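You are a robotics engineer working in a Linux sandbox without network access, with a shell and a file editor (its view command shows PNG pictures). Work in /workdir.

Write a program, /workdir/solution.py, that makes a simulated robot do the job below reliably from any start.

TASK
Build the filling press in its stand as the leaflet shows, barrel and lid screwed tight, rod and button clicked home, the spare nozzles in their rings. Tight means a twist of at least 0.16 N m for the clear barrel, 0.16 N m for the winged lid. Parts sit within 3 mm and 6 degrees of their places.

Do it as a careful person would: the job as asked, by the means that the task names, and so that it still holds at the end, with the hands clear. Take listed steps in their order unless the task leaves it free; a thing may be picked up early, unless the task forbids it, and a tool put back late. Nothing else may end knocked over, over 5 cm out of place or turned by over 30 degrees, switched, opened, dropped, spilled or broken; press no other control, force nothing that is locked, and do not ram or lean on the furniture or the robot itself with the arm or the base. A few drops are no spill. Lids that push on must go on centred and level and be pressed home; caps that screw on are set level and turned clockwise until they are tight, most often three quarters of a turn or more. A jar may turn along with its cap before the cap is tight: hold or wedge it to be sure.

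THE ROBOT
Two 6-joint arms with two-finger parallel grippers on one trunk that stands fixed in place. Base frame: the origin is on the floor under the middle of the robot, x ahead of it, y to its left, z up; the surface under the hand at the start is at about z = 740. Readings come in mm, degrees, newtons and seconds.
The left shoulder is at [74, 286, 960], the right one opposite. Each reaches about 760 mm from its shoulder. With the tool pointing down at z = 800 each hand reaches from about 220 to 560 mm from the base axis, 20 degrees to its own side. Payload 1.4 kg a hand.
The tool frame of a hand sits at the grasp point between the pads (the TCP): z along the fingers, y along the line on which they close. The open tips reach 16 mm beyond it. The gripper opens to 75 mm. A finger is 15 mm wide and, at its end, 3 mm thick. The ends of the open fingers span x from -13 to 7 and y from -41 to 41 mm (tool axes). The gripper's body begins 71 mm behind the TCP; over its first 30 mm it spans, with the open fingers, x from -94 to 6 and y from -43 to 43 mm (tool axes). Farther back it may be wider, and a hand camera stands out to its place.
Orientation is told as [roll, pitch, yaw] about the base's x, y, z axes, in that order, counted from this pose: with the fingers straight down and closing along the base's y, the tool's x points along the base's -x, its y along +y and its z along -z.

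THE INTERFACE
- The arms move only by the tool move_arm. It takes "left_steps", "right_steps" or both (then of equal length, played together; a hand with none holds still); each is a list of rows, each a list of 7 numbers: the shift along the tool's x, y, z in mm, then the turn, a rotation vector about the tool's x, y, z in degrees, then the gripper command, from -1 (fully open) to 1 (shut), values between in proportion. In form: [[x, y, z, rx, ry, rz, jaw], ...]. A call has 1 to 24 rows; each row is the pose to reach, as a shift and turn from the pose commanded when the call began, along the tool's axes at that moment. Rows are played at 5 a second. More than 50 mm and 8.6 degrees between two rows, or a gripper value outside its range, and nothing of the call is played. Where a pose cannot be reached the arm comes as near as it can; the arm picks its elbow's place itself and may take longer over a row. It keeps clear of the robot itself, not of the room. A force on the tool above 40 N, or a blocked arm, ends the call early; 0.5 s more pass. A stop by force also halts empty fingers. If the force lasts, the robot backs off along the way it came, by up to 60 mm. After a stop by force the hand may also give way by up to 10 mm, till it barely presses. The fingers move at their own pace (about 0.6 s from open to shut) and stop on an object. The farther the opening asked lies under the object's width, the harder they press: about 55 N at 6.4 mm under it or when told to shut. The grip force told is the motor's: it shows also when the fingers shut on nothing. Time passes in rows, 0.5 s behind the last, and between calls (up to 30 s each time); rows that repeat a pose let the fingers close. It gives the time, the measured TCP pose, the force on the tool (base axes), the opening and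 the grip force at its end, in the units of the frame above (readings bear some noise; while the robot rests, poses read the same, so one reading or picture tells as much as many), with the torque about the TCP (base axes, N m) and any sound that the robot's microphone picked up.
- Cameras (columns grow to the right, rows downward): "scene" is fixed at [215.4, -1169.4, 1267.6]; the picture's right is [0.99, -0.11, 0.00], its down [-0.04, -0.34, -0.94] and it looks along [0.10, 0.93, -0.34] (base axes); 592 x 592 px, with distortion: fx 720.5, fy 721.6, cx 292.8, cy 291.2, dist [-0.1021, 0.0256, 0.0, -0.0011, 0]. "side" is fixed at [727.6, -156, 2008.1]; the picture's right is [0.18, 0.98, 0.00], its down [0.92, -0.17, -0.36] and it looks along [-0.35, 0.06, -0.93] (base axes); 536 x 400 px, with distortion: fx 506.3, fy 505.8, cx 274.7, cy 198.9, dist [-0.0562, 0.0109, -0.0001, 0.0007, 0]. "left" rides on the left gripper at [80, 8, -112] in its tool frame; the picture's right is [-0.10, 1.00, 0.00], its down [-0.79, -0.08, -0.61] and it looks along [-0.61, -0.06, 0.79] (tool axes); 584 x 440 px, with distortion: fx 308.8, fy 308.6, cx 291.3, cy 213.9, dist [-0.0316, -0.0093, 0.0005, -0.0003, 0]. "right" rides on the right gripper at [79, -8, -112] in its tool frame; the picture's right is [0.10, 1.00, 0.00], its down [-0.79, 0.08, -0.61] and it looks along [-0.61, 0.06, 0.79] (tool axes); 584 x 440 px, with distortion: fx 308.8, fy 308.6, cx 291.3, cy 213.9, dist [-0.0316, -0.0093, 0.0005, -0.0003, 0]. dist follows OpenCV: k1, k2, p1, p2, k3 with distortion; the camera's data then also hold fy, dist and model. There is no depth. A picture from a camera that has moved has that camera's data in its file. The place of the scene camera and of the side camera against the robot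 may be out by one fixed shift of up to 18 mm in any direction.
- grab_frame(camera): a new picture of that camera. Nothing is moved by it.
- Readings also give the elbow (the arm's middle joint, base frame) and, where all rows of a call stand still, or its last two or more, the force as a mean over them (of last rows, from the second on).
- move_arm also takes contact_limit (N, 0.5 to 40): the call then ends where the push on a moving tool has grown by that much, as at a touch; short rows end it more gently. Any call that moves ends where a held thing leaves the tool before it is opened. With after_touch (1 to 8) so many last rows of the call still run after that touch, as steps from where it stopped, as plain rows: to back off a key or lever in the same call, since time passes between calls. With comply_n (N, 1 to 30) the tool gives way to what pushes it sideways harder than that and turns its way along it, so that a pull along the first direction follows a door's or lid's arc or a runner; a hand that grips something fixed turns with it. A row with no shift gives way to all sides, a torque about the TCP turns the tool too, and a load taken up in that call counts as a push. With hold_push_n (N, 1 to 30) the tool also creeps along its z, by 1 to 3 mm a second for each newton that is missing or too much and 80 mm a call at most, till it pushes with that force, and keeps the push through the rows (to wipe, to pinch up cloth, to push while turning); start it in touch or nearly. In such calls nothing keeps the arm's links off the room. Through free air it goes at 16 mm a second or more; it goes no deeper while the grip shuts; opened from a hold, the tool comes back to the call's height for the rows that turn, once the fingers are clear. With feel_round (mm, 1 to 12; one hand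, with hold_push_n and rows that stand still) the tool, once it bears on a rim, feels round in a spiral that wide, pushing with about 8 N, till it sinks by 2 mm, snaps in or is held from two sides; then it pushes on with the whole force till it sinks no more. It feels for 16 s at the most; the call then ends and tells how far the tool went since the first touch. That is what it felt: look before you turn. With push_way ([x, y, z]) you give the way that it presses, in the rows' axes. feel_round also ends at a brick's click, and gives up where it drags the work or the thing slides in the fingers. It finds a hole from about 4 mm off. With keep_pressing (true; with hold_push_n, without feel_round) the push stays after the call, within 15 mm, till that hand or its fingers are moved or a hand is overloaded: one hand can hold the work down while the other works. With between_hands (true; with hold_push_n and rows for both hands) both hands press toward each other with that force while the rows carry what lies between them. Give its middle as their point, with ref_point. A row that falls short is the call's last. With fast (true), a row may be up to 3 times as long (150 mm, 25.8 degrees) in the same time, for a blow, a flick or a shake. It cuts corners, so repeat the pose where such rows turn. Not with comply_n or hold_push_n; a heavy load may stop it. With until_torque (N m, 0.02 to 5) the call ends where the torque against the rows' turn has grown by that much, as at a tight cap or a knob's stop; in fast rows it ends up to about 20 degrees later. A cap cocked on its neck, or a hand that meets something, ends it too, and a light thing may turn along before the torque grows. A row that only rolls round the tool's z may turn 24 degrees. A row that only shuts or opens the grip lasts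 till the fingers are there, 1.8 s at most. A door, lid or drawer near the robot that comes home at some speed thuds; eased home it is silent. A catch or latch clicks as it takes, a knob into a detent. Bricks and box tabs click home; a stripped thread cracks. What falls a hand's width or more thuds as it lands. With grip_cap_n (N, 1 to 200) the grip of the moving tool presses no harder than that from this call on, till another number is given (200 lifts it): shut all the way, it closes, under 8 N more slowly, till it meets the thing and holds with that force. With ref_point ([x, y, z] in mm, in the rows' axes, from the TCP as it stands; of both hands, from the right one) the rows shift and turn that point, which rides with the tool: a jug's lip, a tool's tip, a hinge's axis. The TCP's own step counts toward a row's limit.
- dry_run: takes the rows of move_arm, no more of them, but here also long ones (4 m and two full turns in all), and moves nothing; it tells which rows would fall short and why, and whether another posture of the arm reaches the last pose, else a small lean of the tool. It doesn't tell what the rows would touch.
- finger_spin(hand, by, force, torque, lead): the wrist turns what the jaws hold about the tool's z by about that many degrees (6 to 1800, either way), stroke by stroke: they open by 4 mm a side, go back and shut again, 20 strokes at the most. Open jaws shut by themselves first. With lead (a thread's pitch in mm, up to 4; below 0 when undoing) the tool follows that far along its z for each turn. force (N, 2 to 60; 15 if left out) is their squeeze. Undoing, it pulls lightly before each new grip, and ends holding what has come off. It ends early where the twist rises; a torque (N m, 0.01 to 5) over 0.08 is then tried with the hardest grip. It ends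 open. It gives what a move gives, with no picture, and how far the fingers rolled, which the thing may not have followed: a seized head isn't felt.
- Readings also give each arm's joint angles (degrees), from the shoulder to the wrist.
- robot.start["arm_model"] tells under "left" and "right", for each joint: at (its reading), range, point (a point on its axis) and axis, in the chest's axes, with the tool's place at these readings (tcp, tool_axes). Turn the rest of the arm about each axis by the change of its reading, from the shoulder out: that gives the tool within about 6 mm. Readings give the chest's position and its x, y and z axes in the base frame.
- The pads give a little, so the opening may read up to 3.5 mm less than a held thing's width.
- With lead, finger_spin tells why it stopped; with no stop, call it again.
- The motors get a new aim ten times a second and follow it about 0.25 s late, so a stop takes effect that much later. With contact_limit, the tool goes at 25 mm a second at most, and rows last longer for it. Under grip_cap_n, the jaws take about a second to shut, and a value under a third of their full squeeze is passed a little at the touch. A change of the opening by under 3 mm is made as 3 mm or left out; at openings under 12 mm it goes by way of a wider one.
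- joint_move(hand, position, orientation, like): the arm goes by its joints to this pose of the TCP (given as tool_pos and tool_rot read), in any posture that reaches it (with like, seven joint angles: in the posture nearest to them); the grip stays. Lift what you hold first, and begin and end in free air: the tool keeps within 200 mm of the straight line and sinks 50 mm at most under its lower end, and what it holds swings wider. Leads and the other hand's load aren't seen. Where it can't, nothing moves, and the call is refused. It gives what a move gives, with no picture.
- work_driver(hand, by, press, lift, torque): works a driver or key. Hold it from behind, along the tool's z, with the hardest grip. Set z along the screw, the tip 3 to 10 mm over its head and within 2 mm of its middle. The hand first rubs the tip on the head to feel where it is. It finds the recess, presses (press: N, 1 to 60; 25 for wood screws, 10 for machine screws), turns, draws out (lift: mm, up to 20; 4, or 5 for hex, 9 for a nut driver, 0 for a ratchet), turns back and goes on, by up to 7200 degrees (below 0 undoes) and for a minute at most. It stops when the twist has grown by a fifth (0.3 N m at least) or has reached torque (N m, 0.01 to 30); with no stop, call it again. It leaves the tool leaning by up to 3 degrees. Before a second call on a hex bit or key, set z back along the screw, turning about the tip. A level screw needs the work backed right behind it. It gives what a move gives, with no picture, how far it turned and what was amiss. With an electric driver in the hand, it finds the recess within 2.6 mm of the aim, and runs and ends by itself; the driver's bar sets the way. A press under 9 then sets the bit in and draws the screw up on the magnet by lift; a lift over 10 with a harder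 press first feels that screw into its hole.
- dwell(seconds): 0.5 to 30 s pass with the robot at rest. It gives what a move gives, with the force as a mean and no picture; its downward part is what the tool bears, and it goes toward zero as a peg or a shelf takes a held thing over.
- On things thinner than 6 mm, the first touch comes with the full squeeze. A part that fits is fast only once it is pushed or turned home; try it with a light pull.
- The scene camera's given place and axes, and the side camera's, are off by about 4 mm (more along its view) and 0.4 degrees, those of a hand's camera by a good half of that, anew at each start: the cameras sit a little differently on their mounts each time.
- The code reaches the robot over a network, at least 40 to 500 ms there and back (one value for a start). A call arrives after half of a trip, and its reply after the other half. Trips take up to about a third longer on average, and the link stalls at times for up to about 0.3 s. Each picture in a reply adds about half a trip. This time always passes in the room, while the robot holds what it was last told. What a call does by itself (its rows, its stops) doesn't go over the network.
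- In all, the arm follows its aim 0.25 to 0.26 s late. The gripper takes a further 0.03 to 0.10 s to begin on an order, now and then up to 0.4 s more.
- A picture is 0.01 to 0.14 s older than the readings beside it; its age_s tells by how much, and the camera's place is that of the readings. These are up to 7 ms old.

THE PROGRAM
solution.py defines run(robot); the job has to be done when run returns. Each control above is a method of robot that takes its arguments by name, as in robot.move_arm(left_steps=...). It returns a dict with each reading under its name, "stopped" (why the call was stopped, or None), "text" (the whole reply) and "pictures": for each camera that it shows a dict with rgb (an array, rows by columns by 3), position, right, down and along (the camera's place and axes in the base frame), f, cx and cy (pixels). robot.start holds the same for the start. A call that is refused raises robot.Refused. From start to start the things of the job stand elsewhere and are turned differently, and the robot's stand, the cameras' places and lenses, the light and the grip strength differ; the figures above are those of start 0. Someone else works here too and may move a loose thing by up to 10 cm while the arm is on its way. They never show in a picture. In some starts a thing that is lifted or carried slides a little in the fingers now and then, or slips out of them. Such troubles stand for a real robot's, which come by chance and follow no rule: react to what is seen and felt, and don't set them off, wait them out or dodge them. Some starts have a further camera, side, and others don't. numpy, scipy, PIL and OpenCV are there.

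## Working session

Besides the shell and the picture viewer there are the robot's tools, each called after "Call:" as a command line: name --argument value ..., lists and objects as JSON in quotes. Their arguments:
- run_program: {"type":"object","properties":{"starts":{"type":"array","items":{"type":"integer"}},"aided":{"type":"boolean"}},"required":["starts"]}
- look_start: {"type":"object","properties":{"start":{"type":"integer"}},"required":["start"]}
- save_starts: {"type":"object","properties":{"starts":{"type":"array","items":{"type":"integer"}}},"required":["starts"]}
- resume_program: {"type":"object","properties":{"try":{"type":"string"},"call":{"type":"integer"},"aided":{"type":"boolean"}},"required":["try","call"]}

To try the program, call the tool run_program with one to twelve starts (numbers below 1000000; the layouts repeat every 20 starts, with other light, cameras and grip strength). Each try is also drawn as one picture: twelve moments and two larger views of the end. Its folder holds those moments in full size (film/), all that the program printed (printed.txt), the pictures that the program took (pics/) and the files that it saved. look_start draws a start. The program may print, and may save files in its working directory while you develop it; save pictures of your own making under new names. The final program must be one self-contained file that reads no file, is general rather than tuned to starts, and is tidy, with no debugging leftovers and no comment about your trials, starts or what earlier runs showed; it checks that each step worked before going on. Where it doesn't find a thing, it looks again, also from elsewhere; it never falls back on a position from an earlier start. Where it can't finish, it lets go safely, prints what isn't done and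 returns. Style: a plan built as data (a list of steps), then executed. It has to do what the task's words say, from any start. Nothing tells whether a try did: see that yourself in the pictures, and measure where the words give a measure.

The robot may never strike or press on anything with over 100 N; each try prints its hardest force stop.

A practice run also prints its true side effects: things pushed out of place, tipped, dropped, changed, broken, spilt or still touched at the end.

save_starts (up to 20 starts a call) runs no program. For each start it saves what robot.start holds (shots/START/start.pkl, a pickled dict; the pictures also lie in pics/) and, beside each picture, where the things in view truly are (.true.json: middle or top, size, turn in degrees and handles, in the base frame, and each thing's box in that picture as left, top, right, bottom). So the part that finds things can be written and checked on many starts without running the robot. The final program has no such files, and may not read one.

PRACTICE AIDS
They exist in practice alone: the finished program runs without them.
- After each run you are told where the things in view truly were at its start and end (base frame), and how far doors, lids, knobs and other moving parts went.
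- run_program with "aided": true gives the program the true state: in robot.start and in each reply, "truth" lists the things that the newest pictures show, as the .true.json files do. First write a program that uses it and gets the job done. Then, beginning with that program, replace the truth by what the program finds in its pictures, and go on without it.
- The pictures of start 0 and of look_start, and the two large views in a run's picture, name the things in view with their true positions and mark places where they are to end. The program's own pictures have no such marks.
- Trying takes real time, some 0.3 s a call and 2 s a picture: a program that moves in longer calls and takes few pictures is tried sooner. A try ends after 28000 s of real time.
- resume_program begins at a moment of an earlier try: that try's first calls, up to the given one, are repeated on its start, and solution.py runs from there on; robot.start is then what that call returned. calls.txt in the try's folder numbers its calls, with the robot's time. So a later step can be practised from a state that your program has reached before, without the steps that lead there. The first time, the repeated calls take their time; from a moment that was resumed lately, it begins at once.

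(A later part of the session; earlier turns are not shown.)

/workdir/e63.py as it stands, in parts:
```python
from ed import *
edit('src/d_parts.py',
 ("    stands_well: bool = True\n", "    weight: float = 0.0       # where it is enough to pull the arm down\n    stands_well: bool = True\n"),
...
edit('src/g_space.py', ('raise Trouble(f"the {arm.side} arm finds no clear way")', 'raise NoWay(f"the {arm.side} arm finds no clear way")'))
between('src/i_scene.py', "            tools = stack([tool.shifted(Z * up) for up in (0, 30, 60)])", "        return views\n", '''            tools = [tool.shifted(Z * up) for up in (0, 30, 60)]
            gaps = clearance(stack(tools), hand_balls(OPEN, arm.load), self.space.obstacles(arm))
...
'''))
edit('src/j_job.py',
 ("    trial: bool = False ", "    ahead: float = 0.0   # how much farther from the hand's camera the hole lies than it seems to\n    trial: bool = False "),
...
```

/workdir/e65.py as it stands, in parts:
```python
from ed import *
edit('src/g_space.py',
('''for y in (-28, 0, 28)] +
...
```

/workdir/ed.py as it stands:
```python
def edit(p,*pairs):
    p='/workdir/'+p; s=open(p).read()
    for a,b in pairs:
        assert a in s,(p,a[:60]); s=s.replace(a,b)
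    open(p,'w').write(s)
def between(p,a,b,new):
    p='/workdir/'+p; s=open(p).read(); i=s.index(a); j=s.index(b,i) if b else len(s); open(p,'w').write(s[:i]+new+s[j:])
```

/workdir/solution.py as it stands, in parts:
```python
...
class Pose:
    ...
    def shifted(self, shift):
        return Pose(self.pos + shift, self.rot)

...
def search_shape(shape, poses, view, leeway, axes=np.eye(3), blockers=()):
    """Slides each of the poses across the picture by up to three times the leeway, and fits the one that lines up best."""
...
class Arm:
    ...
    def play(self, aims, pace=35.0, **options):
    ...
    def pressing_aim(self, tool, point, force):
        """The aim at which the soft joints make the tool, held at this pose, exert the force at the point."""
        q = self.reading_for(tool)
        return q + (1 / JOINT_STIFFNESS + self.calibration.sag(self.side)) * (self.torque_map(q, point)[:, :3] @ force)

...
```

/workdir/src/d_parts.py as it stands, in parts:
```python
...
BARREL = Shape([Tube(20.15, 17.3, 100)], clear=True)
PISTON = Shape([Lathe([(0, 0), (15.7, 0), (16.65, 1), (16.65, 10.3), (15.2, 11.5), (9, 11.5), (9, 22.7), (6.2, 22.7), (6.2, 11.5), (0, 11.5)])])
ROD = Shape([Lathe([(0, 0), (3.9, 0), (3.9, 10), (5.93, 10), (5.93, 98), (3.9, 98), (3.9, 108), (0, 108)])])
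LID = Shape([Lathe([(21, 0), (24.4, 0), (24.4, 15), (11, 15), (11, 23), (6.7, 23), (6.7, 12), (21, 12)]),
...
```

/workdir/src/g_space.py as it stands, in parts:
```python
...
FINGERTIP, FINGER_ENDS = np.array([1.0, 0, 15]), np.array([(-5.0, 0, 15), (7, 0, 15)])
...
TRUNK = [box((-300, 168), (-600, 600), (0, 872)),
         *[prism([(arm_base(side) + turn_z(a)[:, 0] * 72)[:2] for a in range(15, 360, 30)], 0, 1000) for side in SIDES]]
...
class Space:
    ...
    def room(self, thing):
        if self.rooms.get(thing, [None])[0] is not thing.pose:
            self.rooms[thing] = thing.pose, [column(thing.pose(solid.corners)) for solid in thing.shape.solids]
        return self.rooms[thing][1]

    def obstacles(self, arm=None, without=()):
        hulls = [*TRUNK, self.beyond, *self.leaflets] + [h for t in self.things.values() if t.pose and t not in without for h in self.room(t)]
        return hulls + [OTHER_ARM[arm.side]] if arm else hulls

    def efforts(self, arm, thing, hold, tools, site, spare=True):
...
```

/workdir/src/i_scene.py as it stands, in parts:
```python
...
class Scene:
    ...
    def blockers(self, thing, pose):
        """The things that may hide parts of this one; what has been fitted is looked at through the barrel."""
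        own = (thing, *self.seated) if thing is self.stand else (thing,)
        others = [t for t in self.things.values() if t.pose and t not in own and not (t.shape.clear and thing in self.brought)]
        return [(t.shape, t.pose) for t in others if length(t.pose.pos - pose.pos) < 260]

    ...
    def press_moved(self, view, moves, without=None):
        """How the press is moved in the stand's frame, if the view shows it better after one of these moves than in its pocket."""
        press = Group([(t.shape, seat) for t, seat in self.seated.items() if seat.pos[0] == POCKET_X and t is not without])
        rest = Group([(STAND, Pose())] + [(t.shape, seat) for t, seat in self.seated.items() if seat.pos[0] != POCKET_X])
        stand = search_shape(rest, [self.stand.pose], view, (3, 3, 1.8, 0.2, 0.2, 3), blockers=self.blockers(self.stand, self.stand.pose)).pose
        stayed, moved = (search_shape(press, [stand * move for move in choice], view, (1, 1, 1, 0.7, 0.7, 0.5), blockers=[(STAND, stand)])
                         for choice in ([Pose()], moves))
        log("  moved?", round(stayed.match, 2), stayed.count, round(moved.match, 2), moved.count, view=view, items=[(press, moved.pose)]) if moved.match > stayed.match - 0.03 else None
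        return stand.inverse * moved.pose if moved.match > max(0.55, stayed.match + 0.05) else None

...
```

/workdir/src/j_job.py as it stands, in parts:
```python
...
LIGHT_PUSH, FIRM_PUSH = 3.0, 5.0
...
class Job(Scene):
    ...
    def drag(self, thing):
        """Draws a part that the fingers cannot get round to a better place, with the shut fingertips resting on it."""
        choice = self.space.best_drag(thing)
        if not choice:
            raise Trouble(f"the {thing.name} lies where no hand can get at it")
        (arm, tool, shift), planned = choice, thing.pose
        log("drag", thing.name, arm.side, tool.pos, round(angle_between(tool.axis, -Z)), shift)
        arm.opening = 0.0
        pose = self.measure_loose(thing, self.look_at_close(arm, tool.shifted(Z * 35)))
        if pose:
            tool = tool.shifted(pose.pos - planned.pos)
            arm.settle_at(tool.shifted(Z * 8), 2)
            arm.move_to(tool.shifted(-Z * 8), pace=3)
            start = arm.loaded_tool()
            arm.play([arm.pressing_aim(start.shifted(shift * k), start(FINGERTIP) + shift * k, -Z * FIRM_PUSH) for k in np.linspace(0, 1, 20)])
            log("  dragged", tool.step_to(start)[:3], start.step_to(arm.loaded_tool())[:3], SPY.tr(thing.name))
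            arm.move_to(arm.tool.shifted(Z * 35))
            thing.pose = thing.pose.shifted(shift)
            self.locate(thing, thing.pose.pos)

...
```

```bash
cd /workdir && cat > e66.py <<'E'
from ed import *
edit('src/d_parts.py',('''(15.2, 11.5), (9, 11.5), (9, 22.7), (6.2, 22.7), (6.2, 11.5), (0, 11.5)])])''','''(15.2, 11.5),
                       (9, 11.5), (9, 22.7), (6.2, 22.7), (6.2, 11.5), (0, 11.5)])])'''))
edit('src/g_space.py',('''        hulls = [*TRUNK, self.beyond, *self.leaflets] + [h for t in self.things.values() if t.pose and t not in without for h in self.room(t)]
''','''        hulls = [*TRUNK, self.beyond, *self.leaflets]
        hulls += [hull for thing in self.things.values() if thing.pose and thing not in without for hull in self.room(thing)]
'''))
edit('src/i_scene.py',('''        stand = search_shape(rest, [self.stand.pose], view, (3, 3, 1.8, 0.2, 0.2, 3), blockers=self.blockers(self.stand, self.stand.pose)).pose
''','''        blockers = self.blockers(self.stand, self.stand.pose)
        stand = search_shape(rest, [self.stand.pose], view, (3, 3, 1.8, 0.2, 0.2, 3), blockers=blockers).pose
'''))
edit('src/j_job.py',('''            arm.play([arm.pressing_aim(start.shifted(shift * k), start(FINGERTIP) + shift * k, -Z * FIRM_PUSH) for k in np.linspace(0, 1, 20)])
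''','''            arm.play([arm.pressing_aim(start.shifted(step), start(FINGERTIP) + step, -Z * FIRM_PUSH)
                      for step in np.linspace(0, shift, 20)])
'''))
E
python3 e66.py && python3 final.py && python3 -c "
import numpy as np; print(np.linspace(0,np.array([1.,2,0]),3))" && cp solution.py bak/final_069.py && cp -r src bak/src_069
```

```text
unbound set()
unused ['_', '__call__', '__mul__', 'click_home', 'run', 'screw_tight', 'set_in', 'try_thread', 'turn_over']
 unused in outline {'eye'}
2414 lines; long: []
[[0.  0.  0. ]
 [0.5 1.  0. ]
 [1.  2.  0. ]]
```

Call:
run_program --starts '[85,86,87,88,89,90,91]'

```text
start 85: the program ran to its end; ended at 1526 s after 867 calls; force stops 0; side effects: none; picture: runs/069_start85/film.png
truly, at the start (base frame, mm): press stand middle [577.0, -15.0, 765.0], turned -90.0 degrees; nozzle ring middle [472.0, 74.0, 747.0], turned 149.0 degrees; pink nozzle middle [608.0, 182.0, 759.0], turned 43.0 degrees; yellow nozzle middle [517.0, 266.0, 759.0], turned 42.0 degrees; green nozzle middle [313.0, 134.0, 759.0], turned 20.0 degrees; piston middle [502.0, -185.0, 751.0], turned 2.0 degrees; clear barrel middle [363.0, 3.0, 760.0], turned -10.0 degrees; plunger rod middle [393.0, 89.0, 798.0], turned -82.0 degrees; winged lid middle [385.0, -105.0, 751.0], turned -174.0 degrees; thumb button middle [673.0, -97.0, 752.0], turned -4.0 degrees; drying block middle [383.0, 154.0, 756.0], turned -82.0 degrees; green felt pen middle [447.0, 414.0, 758.0], turned -90.0 degrees; pen rest middle [447.0, 409.0, 749.0], turned -90.0 degrees; crank handle middle [347.0, 460.0, 756.0], turned -90.0 degrees; thumb nut middle [522.0, 420.0, 747.0], turned -90.0 degrees; purple pen holder middle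 [590.0, 415.0, 782.0], turned -90.0 degrees
truly, at the end (base frame, mm): press stand middle [576.0, -15.0, 765.0], turned -91.0 degrees; nozzle ring middle [577.0, 25.0, 791.0], turned 149.0 degrees; pink nozzle middle [574.0, -76.0, 779.0], turned -1.0 degrees; yellow nozzle middle [577.0, 25.0, 782.0], turned -35.0 degrees; green nozzle middle [576.0, -34.0, 779.0], turned -26.0 degrees; piston middle [577.0, 24.0, 812.0], turned 7.0 degrees; clear barrel middle [577.0, 25.0, 837.0], turned -120.0 degrees; plunger rod middle [577.0, 24.0, 867.0], turned -101.0 degrees; winged lid middle [577.0, 25.0, 888.0], turned 90.0 degrees; thumb button middle [577.0, 24.0, 924.0], turned -5.0 degrees; crank handle middle [347.0, 460.0, 756.0], turned -90.0 degrees; rubber chuck middle [347.0, 525.0, 750.0], turned -90.0 degrees; green felt pen middle [447.0, 414.0, 758.0], turned -90.0 degrees; small wheel middle [427.0, 525.0, 754.0], turned -90.0 degrees; pen rest middle [447.0, 409.0, 749.0], turned -90.0 degrees; thumb nut middle [522.0, 420.0, 747.0], turned -90.0 degrees
The filling press is built.

start 86: the program ran to its end; ended at 1585 s after 937 calls; force stops 0; side effects: none; picture: runs/069_start86/film.png
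truly, at the start (base frame, mm): press stand middle [531.0, 63.0, 765.0], turned -77.0 degrees; nozzle ring middle [416.0, 78.0, 747.0], turned -99.0 degrees; pink nozzle middle [412.0, -10.0, 759.0], turned 67.0 degrees; yellow nozzle middle [444.0, 228.0, 759.0], turned -115.0 degrees; green nozzle middle [390.0, 371.0, 759.0], turned -22.0 degrees; piston middle [642.0, 162.0, 751.0], turned 14.0 degrees; clear barrel middle [573.0, -102.0, 760.0], turned -17.0 degrees; plunger rod middle [383.0, 146.0, 798.0], turned -88.0 degrees; winged lid middle [393.0, -119.0, 751.0], turned -8.0 degrees; thumb button middle [453.0, 405.0, 752.0], turned 167.0 degrees; drying block middle [381.0, 212.0, 756.0], turned -88.0 degrees
truly, at the end (base frame, mm): press stand middle [529.0, 64.0, 765.0], turned -80.0 degrees; nozzle ring middle [522.0, 103.0, 791.0], turned 97.0 degrees; pink nozzle middle [540.0, 4.0, 779.0], turned 51.0 degrees; yellow nozzle middle [522.0, 103.0, 782.0], turned -127.0 degrees; green nozzle middle [532.0, 45.0, 779.0], turned -71.0 degrees; piston middle [522.0, 103.0, 812.0], turned 40.0 degrees; clear barrel middle [522.0, 103.0, 837.0], turned 85.0 degrees; plunger rod middle [522.0, 103.0, 867.0], turned -82.0 degrees; winged lid middle [522.0, 103.0, 888.0], turned -79.0 degrees; thumb button middle [522.0, 103.0, 924.0], turned 149.0 degrees; crank handle middle [347.0, 560.0, 756.0], turned -90.0 degrees; green felt pen middle [447.0, 514.0, 758.0], turned -90.0 degrees; pen rest middle [447.0, 509.0, 749.0], turned -90.0 degrees; rubber chuck middle [347.0, 625.0, 750.0], turned -90.0 degrees; small wheel middle [427.0, 625.0, 754.0], turned -90.0 degrees; drying block middle [381.0, 212.0, 756.0], turned -88.0 degrees
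The filling press is built.

start 87: the program ran to its end; ended at 1881 s after 953 calls; force stops 0; side effects: none; picture: runs/069_start87/film.png
truly, at the start (base frame, mm): press stand middle [540.0, -41.0, 765.0], turned 82.0 degrees; nozzle ring middle [530.0, 126.0, 747.0], turned -179.0 degrees; pink nozzle middle [500.0, 228.0, 759.0], turned -43.0 degrees; yellow nozzle middle [251.0, -53.0, 759.0], turned 158.0 degrees; green nozzle middle [421.0, 137.0, 759.0], turned 19.0 degrees; piston middle [431.0, -222.0, 751.0], turned 18.0 degrees; clear barrel middle [306.0, -106.0, 761.0], turned -174.0 degrees; plunger rod middle [315.0, -29.0, 798.0], turned -96.0 degrees; winged lid middle [511.0, -209.0, 751.0], turned -91.0 degrees; thumb button middle [425.0, -17.0, 752.0], turned 64.0 degrees; drying block middle [321.0, 37.0, 756.0], turned -96.0 degrees; green felt pen middle [397.0, 364.0, 758.0], turned -90.0 degrees; pen rest middle [397.0, 359.0, 749.0], turned -90.0 degrees; crank handle middle [297.0, 410.0, 756.0], turned -90.0 degrees; thumb nut middle [472.0, 370.0, 747.0], turned -90.0 degrees; purple pen holder middle [540.0, 365.0, 782.0], turned -90.0 degrees
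truly, at the end (base frame, mm): press stand middle [540.0, -41.0, 765.0], turned 82.0 degrees; nozzle ring middle [534.0, -81.0, 791.0], turned 139.0 degrees; pink nozzle middle [548.0, 18.0, 779.0], turned -158.0 degrees; yellow nozzle middle [534.0, -81.0, 782.0], turned 63.0 degrees; green nozzle middle [543.0, -23.0, 779.0], turned 19.0 degrees; piston middle [534.0, -81.0, 812.0], turned 43.0 degrees; clear barrel middle [534.0, -81.0, 837.0], turned 43.0 degrees; plunger rod middle [534.0, -81.0, 867.0], turned -129.0 degrees; winged lid middle [534.0, -81.0, 888.0], turned -96.0 degrees; thumb button middle [534.0, -81.0, 924.0], turned 41.0 degrees; crank handle middle [297.0, 410.0, 756.0], turned -90.0 degrees; rubber chuck middle [297.0, 475.0, 750.0], turned -90.0 degrees; small wheel middle [377.0, 475.0, 754.0], turned -90.0 degrees; green felt pen middle [397.0, 364.0, 758.0], turned -90.0 degrees; pen rest middle [397.0, 359.0, 749.0], turned -90.0 degrees; thumb nut middle [472.0, 370.0, 747.0], turned -90.0 degrees
The filling press is built.

start 88: the program ran to its end; ended at 909 s after 540 calls; force stops 0; side effects: none; picture: runs/069_start88/film.png
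truly, at the start (base frame, mm): press stand middle [367.0, -160.0, 765.0], turned -75.0 degrees; nozzle ring middle [639.0, 85.0, 747.0], turned 171.0 degrees; pink nozzle middle [368.0, 298.0, 759.0], turned -5.0 degrees; yellow nozzle middle [448.0, 177.0, 750.0], turned 14.0 degrees; green nozzle middle [421.0, 236.0, 759.0], turned 173.0 degrees; piston middle [363.0, 77.0, 751.0], turned 99.0 degrees; clear barrel middle [607.0, -92.0, 760.0], turned -165.0 degrees; plunger rod middle [430.0, 4.0, 798.0], turned -95.0 degrees; winged lid middle [560.0, -185.0, 751.0], turned -41.0 degrees; thumb button middle [552.0, 292.0, 752.0], turned -96.0 degrees; crank handle middle [347.0, 510.0, 756.0], turned -90.0 degrees; rubber chuck middle [347.0, 575.0, 750.0], turned -90.0 degrees; green felt pen middle [447.0, 464.0, 758.0], turned -90.0 degrees; drying block middle [436.0, 70.0, 756.0], turned -95.0 degrees; pen rest middle [447.0, 459.0, 749.0], turned -90.0 degrees; small wheel middle [427.0, 575.0, 754.0], turned -90.0 degrees
truly, at the end (base frame, mm): press stand middle [366.0, -161.0, 765.0], turned -77.0 degrees; nozzle ring middle [357.0, -122.0, 791.0], turned 161.0 degrees; pink nozzle middle [381.0, -220.0, 779.0], turned -142.0 degrees; yellow nozzle middle [356.0, -122.0, 782.0], turned -108.0 degrees; green nozzle middle [370.0, -179.0, 779.0], turned 128.0 degrees; piston middle [357.0, -122.0, 812.0], turned 28.0 degrees; clear barrel middle [357.0, -122.0, 837.0], turned -81.0 degrees; plunger rod middle [357.0, -122.0, 867.0], turned -95.0 degrees; winged lid middle [357.0, -122.0, 888.0], turned 103.0 degrees; thumb button middle [357.0, -122.0, 924.0], turned -156.0 degrees; crank handle middle [347.0, 510.0, 756.0], turned -90.0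 degrees; rubber chuck middle [347.0, 575.0, 750.0], turned -90.0 degrees; green felt pen middle [447.0, 464.0, 758.0], turned -90.0 degrees; pen rest middle [447.0, 459.0, 749.0], turned -90.0 degrees; small wheel middle [427.0, 575.0, 754.0], turned -90.0 degrees; thumb nut middle [522.0, 470.0, 747.0], turned -90.0 degrees
The filling press is built.

start 89: the program ran to its end; ended at 1322 s after 816 calls; force stops 0; side effects: none; picture: runs/069_start89/film.png
truly, at the start (base frame, mm): press stand middle [495.0, 94.0, 765.0], turned -84.0 degrees; nozzle ring middle [427.0, 377.0, 747.0], turned -95.0 degrees; pink nozzle middle [204.0, 29.0, 759.0], turned -59.0 degrees; yellow nozzle middle [439.0, 251.0, 759.0], turned 65.0 degrees; green nozzle middle [218.0, 189.0, 759.0], turned 84.0 degrees; piston middle [226.0, 126.0, 751.0], turned -153.0 degrees; clear barrel middle [532.0, -97.0, 760.0], turned 5.0 degrees; plunger rod middle [300.0, 151.0, 798.0], turned -88.0 degrees; winged lid middle [371.0, -129.0, 751.0], turned 65.0 degrees; thumb button middle [373.0, 21.0, 752.0], turned 73.0 degrees; drying block middle [297.0, 217.0, 756.0], turned -88.0 degrees; green felt pen middle [347.0, 514.0, 758.0], turned -90.0 degrees; pen rest middle [347.0, 509.0, 749.0], turned -90.0 degrees; purple pen holder middle [490.0, 515.0, 782.0], turned -90.0 degrees; leaflet middle [729.0, 127.0, 873.0], turned -95.0 degrees; thumb nut middle [422.0, 520.0, 747.0], turned -90.0 degrees
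truly, at the end (base frame, mm): press stand middle [493.0, 94.0, 765.0], turned -85.0 degrees; nozzle ring middle [490.0, 134.0, 791.0], turned -148.0 degrees; pink nozzle middle [498.0, 33.0, 779.0], turned 169.0 degrees; yellow nozzle middle [489.0, 134.0, 782.0], turned 14.0 degrees; green nozzle middle [494.0, 75.0, 779.0], turned 118.0 degrees; piston middle [490.0, 134.0, 812.0], turned 166.0 degrees; clear barrel middle [490.0, 134.0, 837.0], turned 162.0 degrees; plunger rod middle [490.0, 134.0, 867.0], turned -54.0 degrees; winged lid middle [490.0, 134.0, 888.0], turned 95.0 degrees; thumb button middle [490.0, 134.0, 924.0], turned 92.0 degrees; green felt pen middle [347.0, 514.0, 758.0], turned -90.0 degrees; crank handle middle [247.0, 560.0, 756.0], turned -90.0 degrees; pen rest middle [347.0, 509.0, 749.0], turned -90.0 degrees; thumb nut middle [422.0, 520.0, 747.0], turned -90.0 degrees; rubber chuck middle [247.0, 625.0, 750.0], turned -90.0 degrees; small wheel middle [327.0, 625.0, 754.0], turned -90.0 degrees
The filling press is built.

start 90: the program ran to its end; ended at 1709 s after 1033 calls; force stops 0; side effects: none; picture: runs/069_start90/film.png
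truly, at the start (base frame, mm): press stand middle [531.0, 39.0, 765.0], turned -86.0 degrees; nozzle ring middle [587.0, 298.0, 747.0], turned 51.0 degrees; pink nozzle middle [351.0, 48.0, 759.0], turned -86.0 degrees; yellow nozzle middle [423.0, 223.0, 759.0], turned -130.0 degrees; green nozzle middle [427.0, 72.0, 759.0], turned -26.0 degrees; piston middle [642.0, -173.0, 751.0], turned -58.0 degrees; clear barrel middle [512.0, -133.0, 760.0], turned 81.0 degrees; plunger rod middle [354.0, 144.0, 798.0], turned -94.0 degrees; winged lid middle [379.0, -122.0, 751.0], turned -132.0 degrees; thumb button middle [624.0, 83.0, 752.0], turned 87.0 degrees; drying block middle [358.0, 210.0, 756.0], turned -94.0 degrees; green felt pen middle [447.0, 464.0, 758.0], turned -90.0 degrees; pen rest middle [447.0, 459.0, 749.0], turned -90.0 degrees
truly, at the end (base frame, mm): press stand middle [529.0, 40.0, 765.0], turned -88.0 degrees; nozzle ring middle [527.0, 80.0, 791.0], turned -31.0 degrees; pink nozzle middle [531.0, -21.0, 779.0], turned -77.0 degrees; yellow nozzle middle [527.0, 79.0, 782.0], turned -136.0 degrees; green nozzle middle [529.0, 21.0, 779.0], turned -38.0 degrees; piston middle [527.0, 80.0, 812.0], turned -29.0 degrees; clear barrel middle [527.0, 80.0, 837.0], turned -55.0 degrees; plunger rod middle [527.0, 80.0, 867.0], turned -71.0 degrees; winged lid middle [527.0, 80.0, 888.0], turned -88.0 degrees; thumb button middle [527.0, 80.0, 924.0], turned 122.0 degrees; crank handle middle [347.0, 510.0, 756.0], turned -90.0 degrees; rubber chuck middle [347.0, 575.0, 750.0], turned -90.0 degrees; green felt pen middle [447.0, 464.0, 758.0], turned -90.0 degrees; pen rest middle [447.0, 459.0, 749.0], turned -90.0 degrees; small wheel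 middle [427.0, 575.0, 754.0], turned -90.0 degrees; drying block middle [357.0, 210.0, 756.0], turned -94.0 degrees
The filling press is built.

start 91: the program ran to its end; ended at 1243 s after 807 calls; force stops 0; side effects: none; picture: runs/069_start91/film.png
truly, at the start (base frame, mm): press stand middle [608.0, 73.0, 765.0], turned -93.0 degrees; nozzle ring middle [537.0, -185.0, 747.0], turned -171.0 degrees; pink nozzle middle [446.0, 233.0, 759.0], turned 155.0 degrees; yellow nozzle middle [379.0, -144.0, 759.0], turned -1.0 degrees; green nozzle middle [437.0, 312.0, 759.0], turned 161.0 degrees; piston middle [649.0, -73.0, 751.0], turned 84.0 degrees; clear barrel middle [505.0, -65.0, 760.0], turned -170.0 degrees; plunger rod middle [362.0, 138.0, 798.0], turned -92.0 degrees; winged lid middle [444.0, 55.0, 751.0], turned 154.0 degrees; thumb button middle [354.0, 34.0, 752.0], turned 90.0 degrees; drying block middle [365.0, 204.0, 756.0], turned -92.0 degrees; green felt pen middle [447.0, 464.0, 758.0], turned -90.0 degrees; crank handle middle [347.0, 510.0, 756.0], turned -90.0 degrees; pen rest middle [447.0, 459.0, 749.0], turned -90.0 degrees; thumb nut middle [522.0, 470.0, 747.0], turned -90.0 degrees; rubber chuck middle [347.0, 575.0, 750.0], turned -90.0 degrees
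truly, at the end (base frame, mm): press stand middle [607.0, 74.0, 765.0], turned -94.0 degrees; nozzle ring middle [610.0, 114.0, 791.0], turned 143.0 degrees; pink nozzle middle [602.0, 13.0, 779.0], turned 120.0 degrees; yellow nozzle middle [610.0, 113.0, 782.0], turned 34.0 degrees; green nozzle middle [605.0, 54.0, 779.0], turned 111.0 degrees; piston middle [610.0, 114.0, 812.0], turned 96.0 degrees; clear barrel middle [610.0, 114.0, 837.0], turned -37.0 degrees; plunger rod middle [610.0, 114.0, 867.0], turned -53.0 degrees; winged lid middle [610.0, 114.0, 888.0], turned 85.0 degrees; thumb button middle [610.0, 114.0, 924.0], turned 115.0 degrees; crank handle middle [347.0, 510.0, 756.0], turned -90.0 degrees; rubber chuck middle [347.0, 575.0, 750.0], turned -90.0 degrees; green felt pen middle [447.0, 464.0, 758.0], turned -90.0 degrees; pen rest middle [447.0, 459.0, 749.0], turned -90.0 degrees; small wheel middle [427.0, 575.0, 754.0], turned -90.0 degrees; thumb nut middle [522.0, 470.0, 747.0], turned -90.0 degrees
The filling press is built.
```

```bash
cd /workdir && cmp solution.py bak/final_069.py && echo same && wc -l solution.py
```

```text
same
2413 solution.py
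```

Call:
run_program --starts '[92,93,94,95,96,97,98]'

```text
start 92: the program ran to its end; ended at 1132 s after 671 calls; force stops 0; side effects: none; picture: runs/070_start92/film.png
truly, at the start (base frame, mm): press stand middle [474.0, 155.0, 765.0], turned 99.0 degrees; nozzle ring middle [404.0, -3.0, 747.0], turned -180.0 degrees; pink nozzle middle [477.0, 315.0, 759.0], turned 123.0 degrees; yellow nozzle middle [204.0, 314.0, 759.0], turned 15.0 degrees; green nozzle middle [476.0, 25.0, 759.0], turned 12.0 degrees; piston middle [290.0, 2.0, 751.0], turned 128.0 degrees; clear barrel middle [422.0, -139.0, 760.0], turned 109.0 degrees; plunger rod middle [272.0, 90.0, 798.0], turned -101.0 degrees; winged lid middle [309.0, -156.0, 751.0], turned -137.0 degrees; thumb button middle [285.0, 338.0, 752.0], turned -11.0 degrees; drying block middle [285.0, 155.0, 756.0], turned -101.0 degrees; green felt pen middle [347.0, 464.0, 758.0], turned -90.0 degrees; pen rest middle [347.0, 459.0, 749.0], turned -90.0 degrees; thumb nut middle [422.0, 470.0, 747.0], turned -90.0 degrees; purple pen holder middle [490.0, 465.0, 782.0], turned -90.0 degrees; crank handle middle [247.0, 510.0, 756.0], turned -90.0 degrees
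truly, at the end (base frame, mm): press stand middle [474.0, 156.0, 765.0], turned 98.0 degrees; nozzle ring middle [480.0, 116.0, 791.0], turned 157.0 degrees; pink nozzle middle [464.0, 216.0, 779.0], turned 67.0 degrees; yellow nozzle middle [479.0, 116.0, 782.0], turned -132.0 degrees; green nozzle middle [471.0, 174.0, 779.0], turned 33.0 degrees; piston middle [480.0, 116.0, 812.0], turned -138.0 degrees; clear barrel middle [480.0, 116.0, 837.0], turned -109.0 degrees; plunger rod middle [480.0, 116.0, 867.0], turned -60.0 degrees; winged lid middle [480.0, 116.0, 888.0], turned -82.0 degrees; thumb button middle [480.0, 116.0, 924.0], turned -123.0 degrees; crank handle middle [247.0, 510.0, 756.0], turned -90.0 degrees; green felt pen middle [347.0, 464.0, 758.0], turned -90.0 degrees; pen rest middle [347.0, 459.0, 749.0], turned -90.0 degrees; rubber chuck middle [247.0, 575.0, 750.0], turned -90.0 degrees; small wheel middle [327.0, 575.0, 754.0], turned -90.0 degrees; thumb nut middle [422.0, 470.0, 747.0], turned -90.0 degrees
The filling press is built.

start 93: the program ran to its end; ended at 1401 s after 745 calls; force stops 0; side effects: none; picture: runs/070_start93/film.png
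truly, at the start (base frame, mm): press stand middle [565.0, 23.0, 765.0], turned 105.0 degrees; nozzle ring middle [367.0, -98.0, 747.0], turned 172.0 degrees; pink nozzle middle [283.0, -96.0, 759.0], turned 15.0 degrees; yellow nozzle middle [276.0, 132.0, 759.0], turned -13.0 degrees; green nozzle middle [332.0, 6.0, 759.0], turned -166.0 degrees; piston middle [275.0, -198.0, 751.0], turned 64.0 degrees; clear barrel middle [544.0, -146.0, 760.0], turned -93.0 degrees; plunger rod middle [335.0, 64.0, 798.0], turned -98.0 degrees; winged lid middle [574.0, -262.0, 751.0], turned 24.0 degrees; thumb button middle [444.0, -72.0, 752.0], turned -141.0 degrees; drying block middle [344.0, 129.0, 756.0], turned -98.0 degrees; green felt pen middle [397.0, 364.0, 758.0], turned -90.0 degrees; pen rest middle [397.0, 359.0, 749.0], turned -90.0 degrees; crank handle middle [297.0, 410.0, 756.0], turned -90.0 degrees; thumb nut middle [472.0, 370.0, 747.0], turned -90.0 degrees
truly, at the end (base frame, mm): press stand middle [565.0, 24.0, 765.0], turned 103.0 degrees; nozzle ring middle [574.0, -15.0, 791.0], turned 160.0 degrees; pink nozzle middle [550.0, 83.0, 779.0], turned 45.0 degrees; yellow nozzle middle [574.0, -15.0, 782.0], turned -61.0 degrees; green nozzle middle [561.0, 43.0, 779.0], turned 163.0 degrees; piston middle [574.0, -14.0, 812.0], turned 117.0 degrees; clear barrel middle [574.0, -15.0, 837.0], turned -156.0 degrees; plunger rod middle [574.0, -15.0, 867.0], turned -124.0 degrees; winged lid middle [574.0, -15.0, 888.0], turned 103.0 degrees; thumb button middle [574.0, -15.0, 924.0], turned -142.0 degrees; crank handle middle [297.0, 410.0, 756.0], turned -90.0 degrees; rubber chuck middle [297.0, 475.0, 750.0], turned -90.0 degrees; small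 wheel middle [377.0, 475.0, 754.0], turned -90.0 degrees; green felt pen middle [397.0, 364.0, 758.0], turned -90.0 degrees; drive wheel middle [352.0, 570.0, 753.0], turned -90.0 degrees; pen rest middle [397.0, 359.0, 749.0], turned -90.0 degrees
The filling press is built.

start 94: the program ran to its end; ended at 990 s after 641 calls; force stops 0; side effects: none; picture: runs/070_start94/film.png
truly, at the start (base frame, mm): press stand middle [529.0, -6.0, 765.0], turned 89.0 degrees; nozzle ring middle [531.0, 152.0, 747.0], turned -128.0 degrees; pink nozzle middle [312.0, 2.0, 759.0], turned 171.0 degrees; yellow nozzle middle [483.0, 302.0, 759.0], turned 21.0 degrees; green nozzle middle [482.0, 244.0, 759.0], turned 88.0 degrees; piston middle [423.0, 25.0, 751.0], turned 27.0 degrees; clear barrel middle [254.0, -114.0, 760.0], turned -162.0 degrees; plunger rod middle [317.0, 120.0, 798.0], turned -92.0 degrees; winged lid middle [566.0, -193.0, 751.0], turned 27.0 degrees; thumb button middle [440.0, -103.0, 752.0], turned -85.0 degrees; drying block middle [319.0, 186.0, 756.0], turned -92.0 degrees; green felt pen middle [397.0, 464.0, 758.0], turned -90.0 degrees; leaflet middle [709.0, 92.0, 873.0], turned -85.0 degrees; pen rest middle [397.0, 459.0, 749.0], turned -90.0 degrees; thumb nut middle [472.0, 470.0, 747.0], turned -90.0 degrees
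truly, at the end (base frame, mm): press stand middle [529.0, -6.0, 765.0], turned 89.0 degrees; nozzle ring middle [529.0, -46.0, 791.0], turned -154.0 degrees; pink nozzle middle [529.0, 54.0, 779.0], turned 172.0 degrees; yellow nozzle middle [528.0, -46.0, 782.0], turned -83.0 degrees; green nozzle middle [529.0, 13.0, 779.0], turned 44.0 degrees; piston middle [529.0, -47.0, 812.0], turned -26.0 degrees; clear barrel middle [529.0, -46.0, 837.0], turned -158.0 degrees; plunger rod middle [529.0, -47.0, 867.0], turned -157.0 degrees; winged lid middle [529.0, -46.0, 888.0], turned 89.0 degrees; thumb button middle [529.0, -47.0, 924.0], turned -86.0 degrees; crank handle middle [297.0, 510.0, 756.0], turned -90.0 degrees; green felt pen middle [397.0, 464.0, 758.0], turned -90.0 degrees; rubber chuck middle [297.0, 575.0, 750.0], turned -90.0 degrees; pen rest middle [397.0, 459.0, 749.0], turned -90.0 degrees; small wheel middle [377.0, 575.0, 754.0], turned -90.0 degrees; thumb nut middle [472.0, 470.0, 747.0], turned -90.0 degrees
The filling press is built.

start 95: the program ran to its end; ended at 2288 s after 1310 calls; force stops 0; side effects: none; picture: runs/070_start95/film.png
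truly, at the start (base frame, mm): press stand middle [575.0, -33.0, 765.0], turned -94.0 degrees; nozzle ring middle [496.0, 125.0, 747.0], turned 52.0 degrees; pink nozzle middle [485.0, -49.0, 759.0], turned 117.0 degrees; yellow nozzle middle [486.0, 232.0, 759.0], turned 22.0 degrees; green nozzle middle [432.0, -93.0, 759.0], turned 22.0 degrees; piston middle [357.0, -110.0, 751.0], turned 56.0 degrees; clear barrel middle [609.0, -234.0, 760.0], turned -49.0 degrees; plunger rod middle [322.0, -29.0, 798.0], turned -83.0 degrees; winged lid middle [389.0, -245.0, 751.0], turned -76.0 degrees; thumb button middle [439.0, 7.0, 752.0], turned 168.0 degrees; crank handle middle [297.0, 410.0, 756.0], turned -90.0 degrees; rubber chuck middle [297.0, 475.0, 750.0], turned -90.0 degrees; small wheel middle [377.0, 475.0, 754.0], turned -90.0 degrees; green felt pen middle [397.0, 364.0, 758.0], turned -90.0 degrees; pen rest middle [397.0, 359.0, 749.0], turned -90.0 degrees; drive wheel middle [352.0, 570.0, 753.0], turned -90.0 degrees
truly, at the end (base frame, mm): press stand middle [573.0, -33.0, 765.0], turned -96.0 degrees; nozzle ring middle [577.0, 7.0, 791.0], turned 23.0 degrees; pink nozzle middle [567.0, -93.0, 779.0], turned 140.0 degrees; yellow nozzle middle [578.0, 6.0, 782.0], turned -54.0 degrees; green nozzle middle [571.0, -52.0, 779.0], turned -52.0 degrees; piston middle [576.0, 7.0, 812.0], turned -3.0 degrees; clear barrel middle [577.0, 7.0, 837.0], turned 126.0 degrees; plunger rod middle [576.0, 7.0, 867.0], turned -67.0 degrees; winged lid middle [577.0, 7.0, 888.0], turned -93.0 degrees; thumb button middle [576.0, 7.0, 924.0], turned -151.0 degrees; crank handle middle [297.0, 410.0, 756.0], turned -90.0 degrees; rubber chuck middle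 [297.0, 475.0, 750.0], turned -90.0 degrees; small wheel middle [377.0, 475.0, 754.0], turned -90.0 degrees; drive wheel middle [352.0, 570.0, 753.0], turned -90.0 degrees; green felt pen middle [397.0, 364.0, 758.0], turned -90.0 degrees; pen rest middle [397.0, 359.0, 749.0], turned -90.0 degrees
green nozzle: the fingers missed the green nozzle
button: the button does not go into its hole
The filling press is built.

start 96: the program ran to its end; ended at 1320 s after 793 calls; force stops 0; side effects: none; picture: runs/070_start96/film.png
truly, at the start (base frame, mm): press stand middle [473.0, -180.0, 765.0], turned -80.0 degrees; nozzle ring middle [512.0, 10.0, 747.0], turned 123.0 degrees; pink nozzle middle [288.0, -17.0, 759.0], turned -89.0 degrees; yellow nozzle middle [411.0, 208.0, 759.0], turned -24.0 degrees; green nozzle middle [363.0, 320.0, 759.0], turned -22.0 degrees; piston middle [254.0, -98.0, 751.0], turned -153.0 degrees; clear barrel middle [337.0, -127.0, 760.0], turned -121.0 degrees; plunger rod middle [293.0, 59.0, 798.0], turned -96.0 degrees; winged lid middle [201.0, -200.0, 751.0], turned 138.0 degrees; thumb button middle [437.0, 92.0, 752.0], turned 104.0 degrees; drying block middle [300.0, 125.0, 756.0], turned -96.0 degrees; leaflet middle [698.0, -56.0, 873.0], turned -83.0 degrees; green felt pen middle [347.0, 414.0, 758.0], turned -90.0 degrees; pen rest middle [347.0, 409.0, 749.0], turned -90.0 degrees; thumb nut middle [422.0, 420.0, 747.0], turned -90.0 degrees
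truly, at the end (base frame, mm): press stand middle [472.0, -181.0, 765.0], turned -82.0 degrees; nozzle ring middle [466.0, -141.0, 791.0], turned 155.0 degrees; pink nozzle middle [481.0, -241.0, 779.0], turned -95.0 degrees; yellow nozzle middle [466.0, -141.0, 782.0], turned -69.0 degrees; green nozzle middle [474.0, -199.0, 779.0], turned -146.0 degrees; piston middle [466.0, -141.0, 812.0], turned 133.0 degrees; clear barrel middle [466.0, -141.0, 837.0], turned -90.0 degrees; plunger rod middle [466.0, -141.0, 867.0], turned -145.0 degrees; winged lid middle [466.0, -141.0, 888.0], turned -81.0 degrees; thumb button middle [466.0, -141.0, 924.0], turned 85.0 degrees; crank handle middle [247.0, 460.0, 756.0], turned -90.0 degrees; green felt pen middle [347.0, 414.0, 758.0], turned -90.0 degrees; rubber chuck middle [247.0, 525.0, 750.0], turned -90.0 degrees; pen rest middle [347.0, 409.0, 749.0], turned -90.0 degrees; small wheel middle [327.0, 525.0, 754.0], turned -90.0 degrees; thumb nut middle [422.0, 420.0, 747.0], turned -90.0 degrees
The filling press is built.

start 97: the program ran to its end; ended at 1663 s after 973 calls; force stops 0; side effects: none; picture: runs/070_start97/film.png
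truly, at the start (base frame, mm): press stand middle [515.0, -19.0, 765.0], turned -90.0 degrees; nozzle ring middle [332.0, -71.0, 747.0], turned -94.0 degrees; pink nozzle middle [227.0, -52.0, 759.0], turned -85.0 degrees; yellow nozzle middle [332.0, 58.0, 759.0], turned -108.0 degrees; green nozzle middle [334.0, 148.0, 759.0], turned -130.0 degrees; piston middle [366.0, -301.0, 751.0], turned -79.0 degrees; clear barrel middle [495.0, -267.0, 760.0], turned 59.0 degrees; plunger rod middle [272.0, -1.0, 798.0], turned -90.0 degrees; winged lid middle [283.0, -169.0, 751.0], turned -97.0 degrees; thumb button middle [357.0, 3.0, 752.0], turned -179.0 degrees; drying block middle [272.0, 65.0, 756.0], turned -90.0 degrees; green felt pen middle [347.0, 364.0, 758.0], turned -90.0 degrees; pen rest middle [347.0, 359.0, 749.0], turned -90.0 degrees; crank handle middle [247.0, 410.0, 756.0], turned -90.0 degrees; thumb nut middle [422.0, 370.0, 747.0], turned -90.0 degrees; purple pen holder middle [490.0, 365.0, 782.0], turned -90.0 degrees
truly, at the end (base frame, mm): press stand middle [514.0, -19.0, 765.0], turned -92.0 degrees; nozzle ring middle [515.0, 21.0, 791.0], turned -95.0 degrees; pink nozzle middle [512.0, -79.0, 779.0], turned -116.0 degrees; yellow nozzle middle [516.0, 21.0, 782.0], turned -110.0 degrees; green nozzle middle [513.0, -38.0, 779.0], turned -179.0 degrees; piston middle [515.0, 21.0, 812.0], turned -115.0 degrees; clear barrel middle [515.0, 21.0, 837.0], turned -114.0 degrees; plunger rod middle [515.0, 21.0, 867.0], turned -51.0 degrees; winged lid middle [515.0, 21.0, 888.0], turned -91.0 degrees; thumb button middle [515.0, 21.0, 924.0], turned -165.0 degrees; small wheel middle [327.0, 475.0, 754.0], turned -90.0 degrees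; green felt pen middle [347.0, 364.0, 758.0], turned -90.0 degrees; drive wheel middle [302.0, 570.0, 753.0], turned -90.0 degrees; pen rest middle [347.0, 359.0, 749.0], turned -90.0 degrees; thumb nut middle [422.0, 370.0, 747.0], turned -90.0 degrees; white boiled egg middle [252.0, 655.0, 773.0], turned -90.0 degrees
The filling press is built.

start 98: the program ran to its end; ended at 1184 s after 734 calls; force stops 0; side effects: none; picture: runs/070_start98/film.png
truly, at the start (base frame, mm): press stand middle [550.0, -68.0, 765.0], turned -93.0 degrees; nozzle ring middle [558.0, 182.0, 747.0], turned 162.0 degrees; pink nozzle middle [270.0, -7.0, 759.0], turned 97.0 degrees; yellow nozzle middle [507.0, 100.0, 759.0], turned -175.0 degrees; green nozzle middle [389.0, 220.0, 759.0], turned -54.0 degrees; piston middle [428.0, -77.0, 751.0], turned 142.0 degrees; clear barrel middle [436.0, -178.0, 760.0], turned 130.0 degrees; plunger rod middle [321.0, 99.0, 798.0], turned -90.0 degrees; winged lid middle [389.0, 22.0, 751.0], turned -3.0 degrees; thumb button middle [444.0, 330.0, 752.0], turned 174.0 degrees; drying block middle [321.0, 165.0, 756.0], turned -90.0 degrees; green felt pen middle [397.0, 464.0, 758.0], turned -90.0 degrees; pen rest middle [397.0, 459.0, 749.0], turned -90.0 degrees; crank handle middle [297.0, 510.0, 756.0], turned -90.0 degrees; thumb nut middle [472.0, 470.0, 747.0], turned -90.0 degrees; purple pen holder middle [540.0, 465.0, 782.0], turned -90.0 degrees
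truly, at the end (base frame, mm): press stand middle [548.0, -67.0, 765.0], turned -95.0 degrees; nozzle ring middle [551.0, -27.0, 791.0], turned 83.0 degrees; pink nozzle middle [543.0, -128.0, 779.0], turned 66.0 degrees; yellow nozzle middle [551.0, -27.0, 782.0], turned 159.0 degrees; green nozzle middle [546.0, -87.0, 779.0], turned -131.0 degrees; piston middle [551.0, -27.0, 812.0], turned 127.0 degrees; clear barrel middle [551.0, -27.0, 837.0], turned 38.0 degrees; plunger rod middle [551.0, -27.0, 867.0], turned -128.0 degrees; winged lid middle [551.0, -27.0, 888.0], turned 86.0 degrees; thumb button middle [551.0, -27.0, 924.0], turned 128.0 degrees; crank handle middle [297.0, 510.0, 756.0], turned -90.0 degrees; green felt pen middle [397.0, 464.0, 758.0], turned -90.0 degrees; rubber chuck middle [297.0, 575.0, 750.0], turned -90.0 degrees; pen rest middle [397.0, 459.0, 749.0], turned -90.0 degrees; small wheel middle [377.0, 575.0, 754.0], turned -90.0 degrees; thumb nut middle [472.0, 470.0, 747.0], turned -90.0 degrees
The filling press is built.
```

View /workdir/runs/070_start95/film.png

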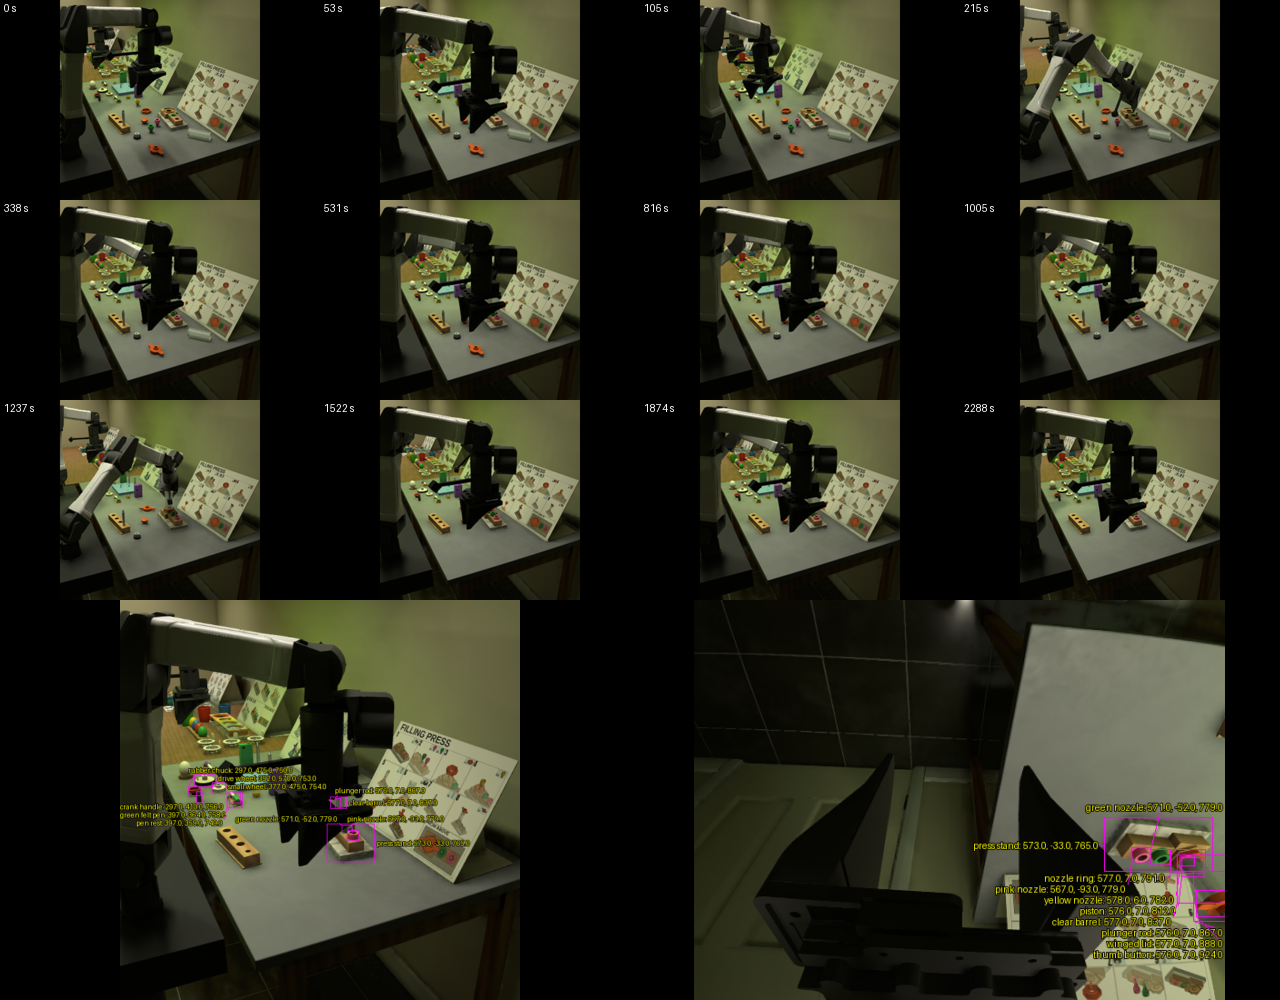

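```bash
cd /workdir && ls runs/070_start95 && cat runs/070_start95/printed.txt && head -c 1500 runs/070_start95/calls.txt && echo && grep -n -i "torque\|spin" runs/070_start92/calls.txt | head -40; grep -n "TIGHT\|until_torque\|finger_spin" solution.py
```

```text
calls.txt
film
film.png
pics
printed.txt
solution.py
green nozzle: the fingers missed the green nozzle
button: the button does not go into its hole
The filling press is built.
1 0.9 s joint_move
2 2.3 s joint_move
3 4.8 s move_arm
4 6.0 s dwell
5 6.2 s grab_frame
6 8.2 s move_arm
7 9.4 s dwell
8 9.7 s grab_frame
9 12.0 s move_arm
10 13.2 s dwell
11 13.4 s grab_frame
12 15.6 s move_arm
13 16.8 s dwell
14 17.0 s grab_frame
15 20.1 s move_arm
16 21.3 s dwell
17 21.6 s grab_frame
18 24.4 s move_arm
19 25.6 s dwell
20 25.8 s grab_frame
21 30.5 s move_arm
22 31.7 s dwell
23 31.9 s grab_frame
24 34.1 s move_arm
25 35.3 s dwell
26 35.5 s grab_frame
27 38.9 s move_arm
28 40.1 s dwell
29 40.3 s grab_frame
30 43.6 s move_arm
31 44.8 s dwell
32 45.0 s grab_frame
33 48.0 s move_arm
34 49.2 s dwell
35 49.4 s grab_frame
36 52.9 s move_arm
37 54.1 s dwell
38 54.4 s grab_frame
39 57.7 s move_arm
40 60.5 s move_arm
41 61.7 s dwell
42 62.0 s grab_frame
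43 63.9 s move_arm
44 65.1 s dwell
45 65.3 s grab_frame
46 67.7 s move_arm
47 68.9 s dwell
48 69.1 s grab_frame
49 71.3 s move_arm
50 72.5 s dwell
51 72.7 s grab_frame
52 75.8 s move_arm
53 77.0 s dwell
54 77.3 s grab_frame
55 80.0 s move_arm
56 81.2 s dwell
57 81.5 s grab_frame
58 86.3 s move_arm
59 87.5 s dwell
60 87.7 s grab_frame
61 90.0 s move_arm
62 91.2 s dwell
63 91.5 s grab_frame
64 94.8 s move_arm
65 96.1 s dwell
66 96.3 s grab_frame
67 99.6 s move_arm
68 100.8 s dwell
69 101.0 s grab_frame
70 104.0 s move_arm
71 105.2 s dwell
72 105.4 s grab_frame
73 109.0 s move_arm
74 110.2 s dwell
75 110.4 s grab_frame
76 143.3 s move_arm
77 144.3 s joint_move
78 145.5 s dwell
79 145.7 s grab_frame
80 147.8 s move_arm
81 
1881:RISING_TWIST, TIGHT_TWIST = 0.3, 0.5  # as the joints show them, with 0.1 to 0.25 of friction
2235:            angle, excess = last, max(excess + twist - TIGHT_TWIST, 0)
```

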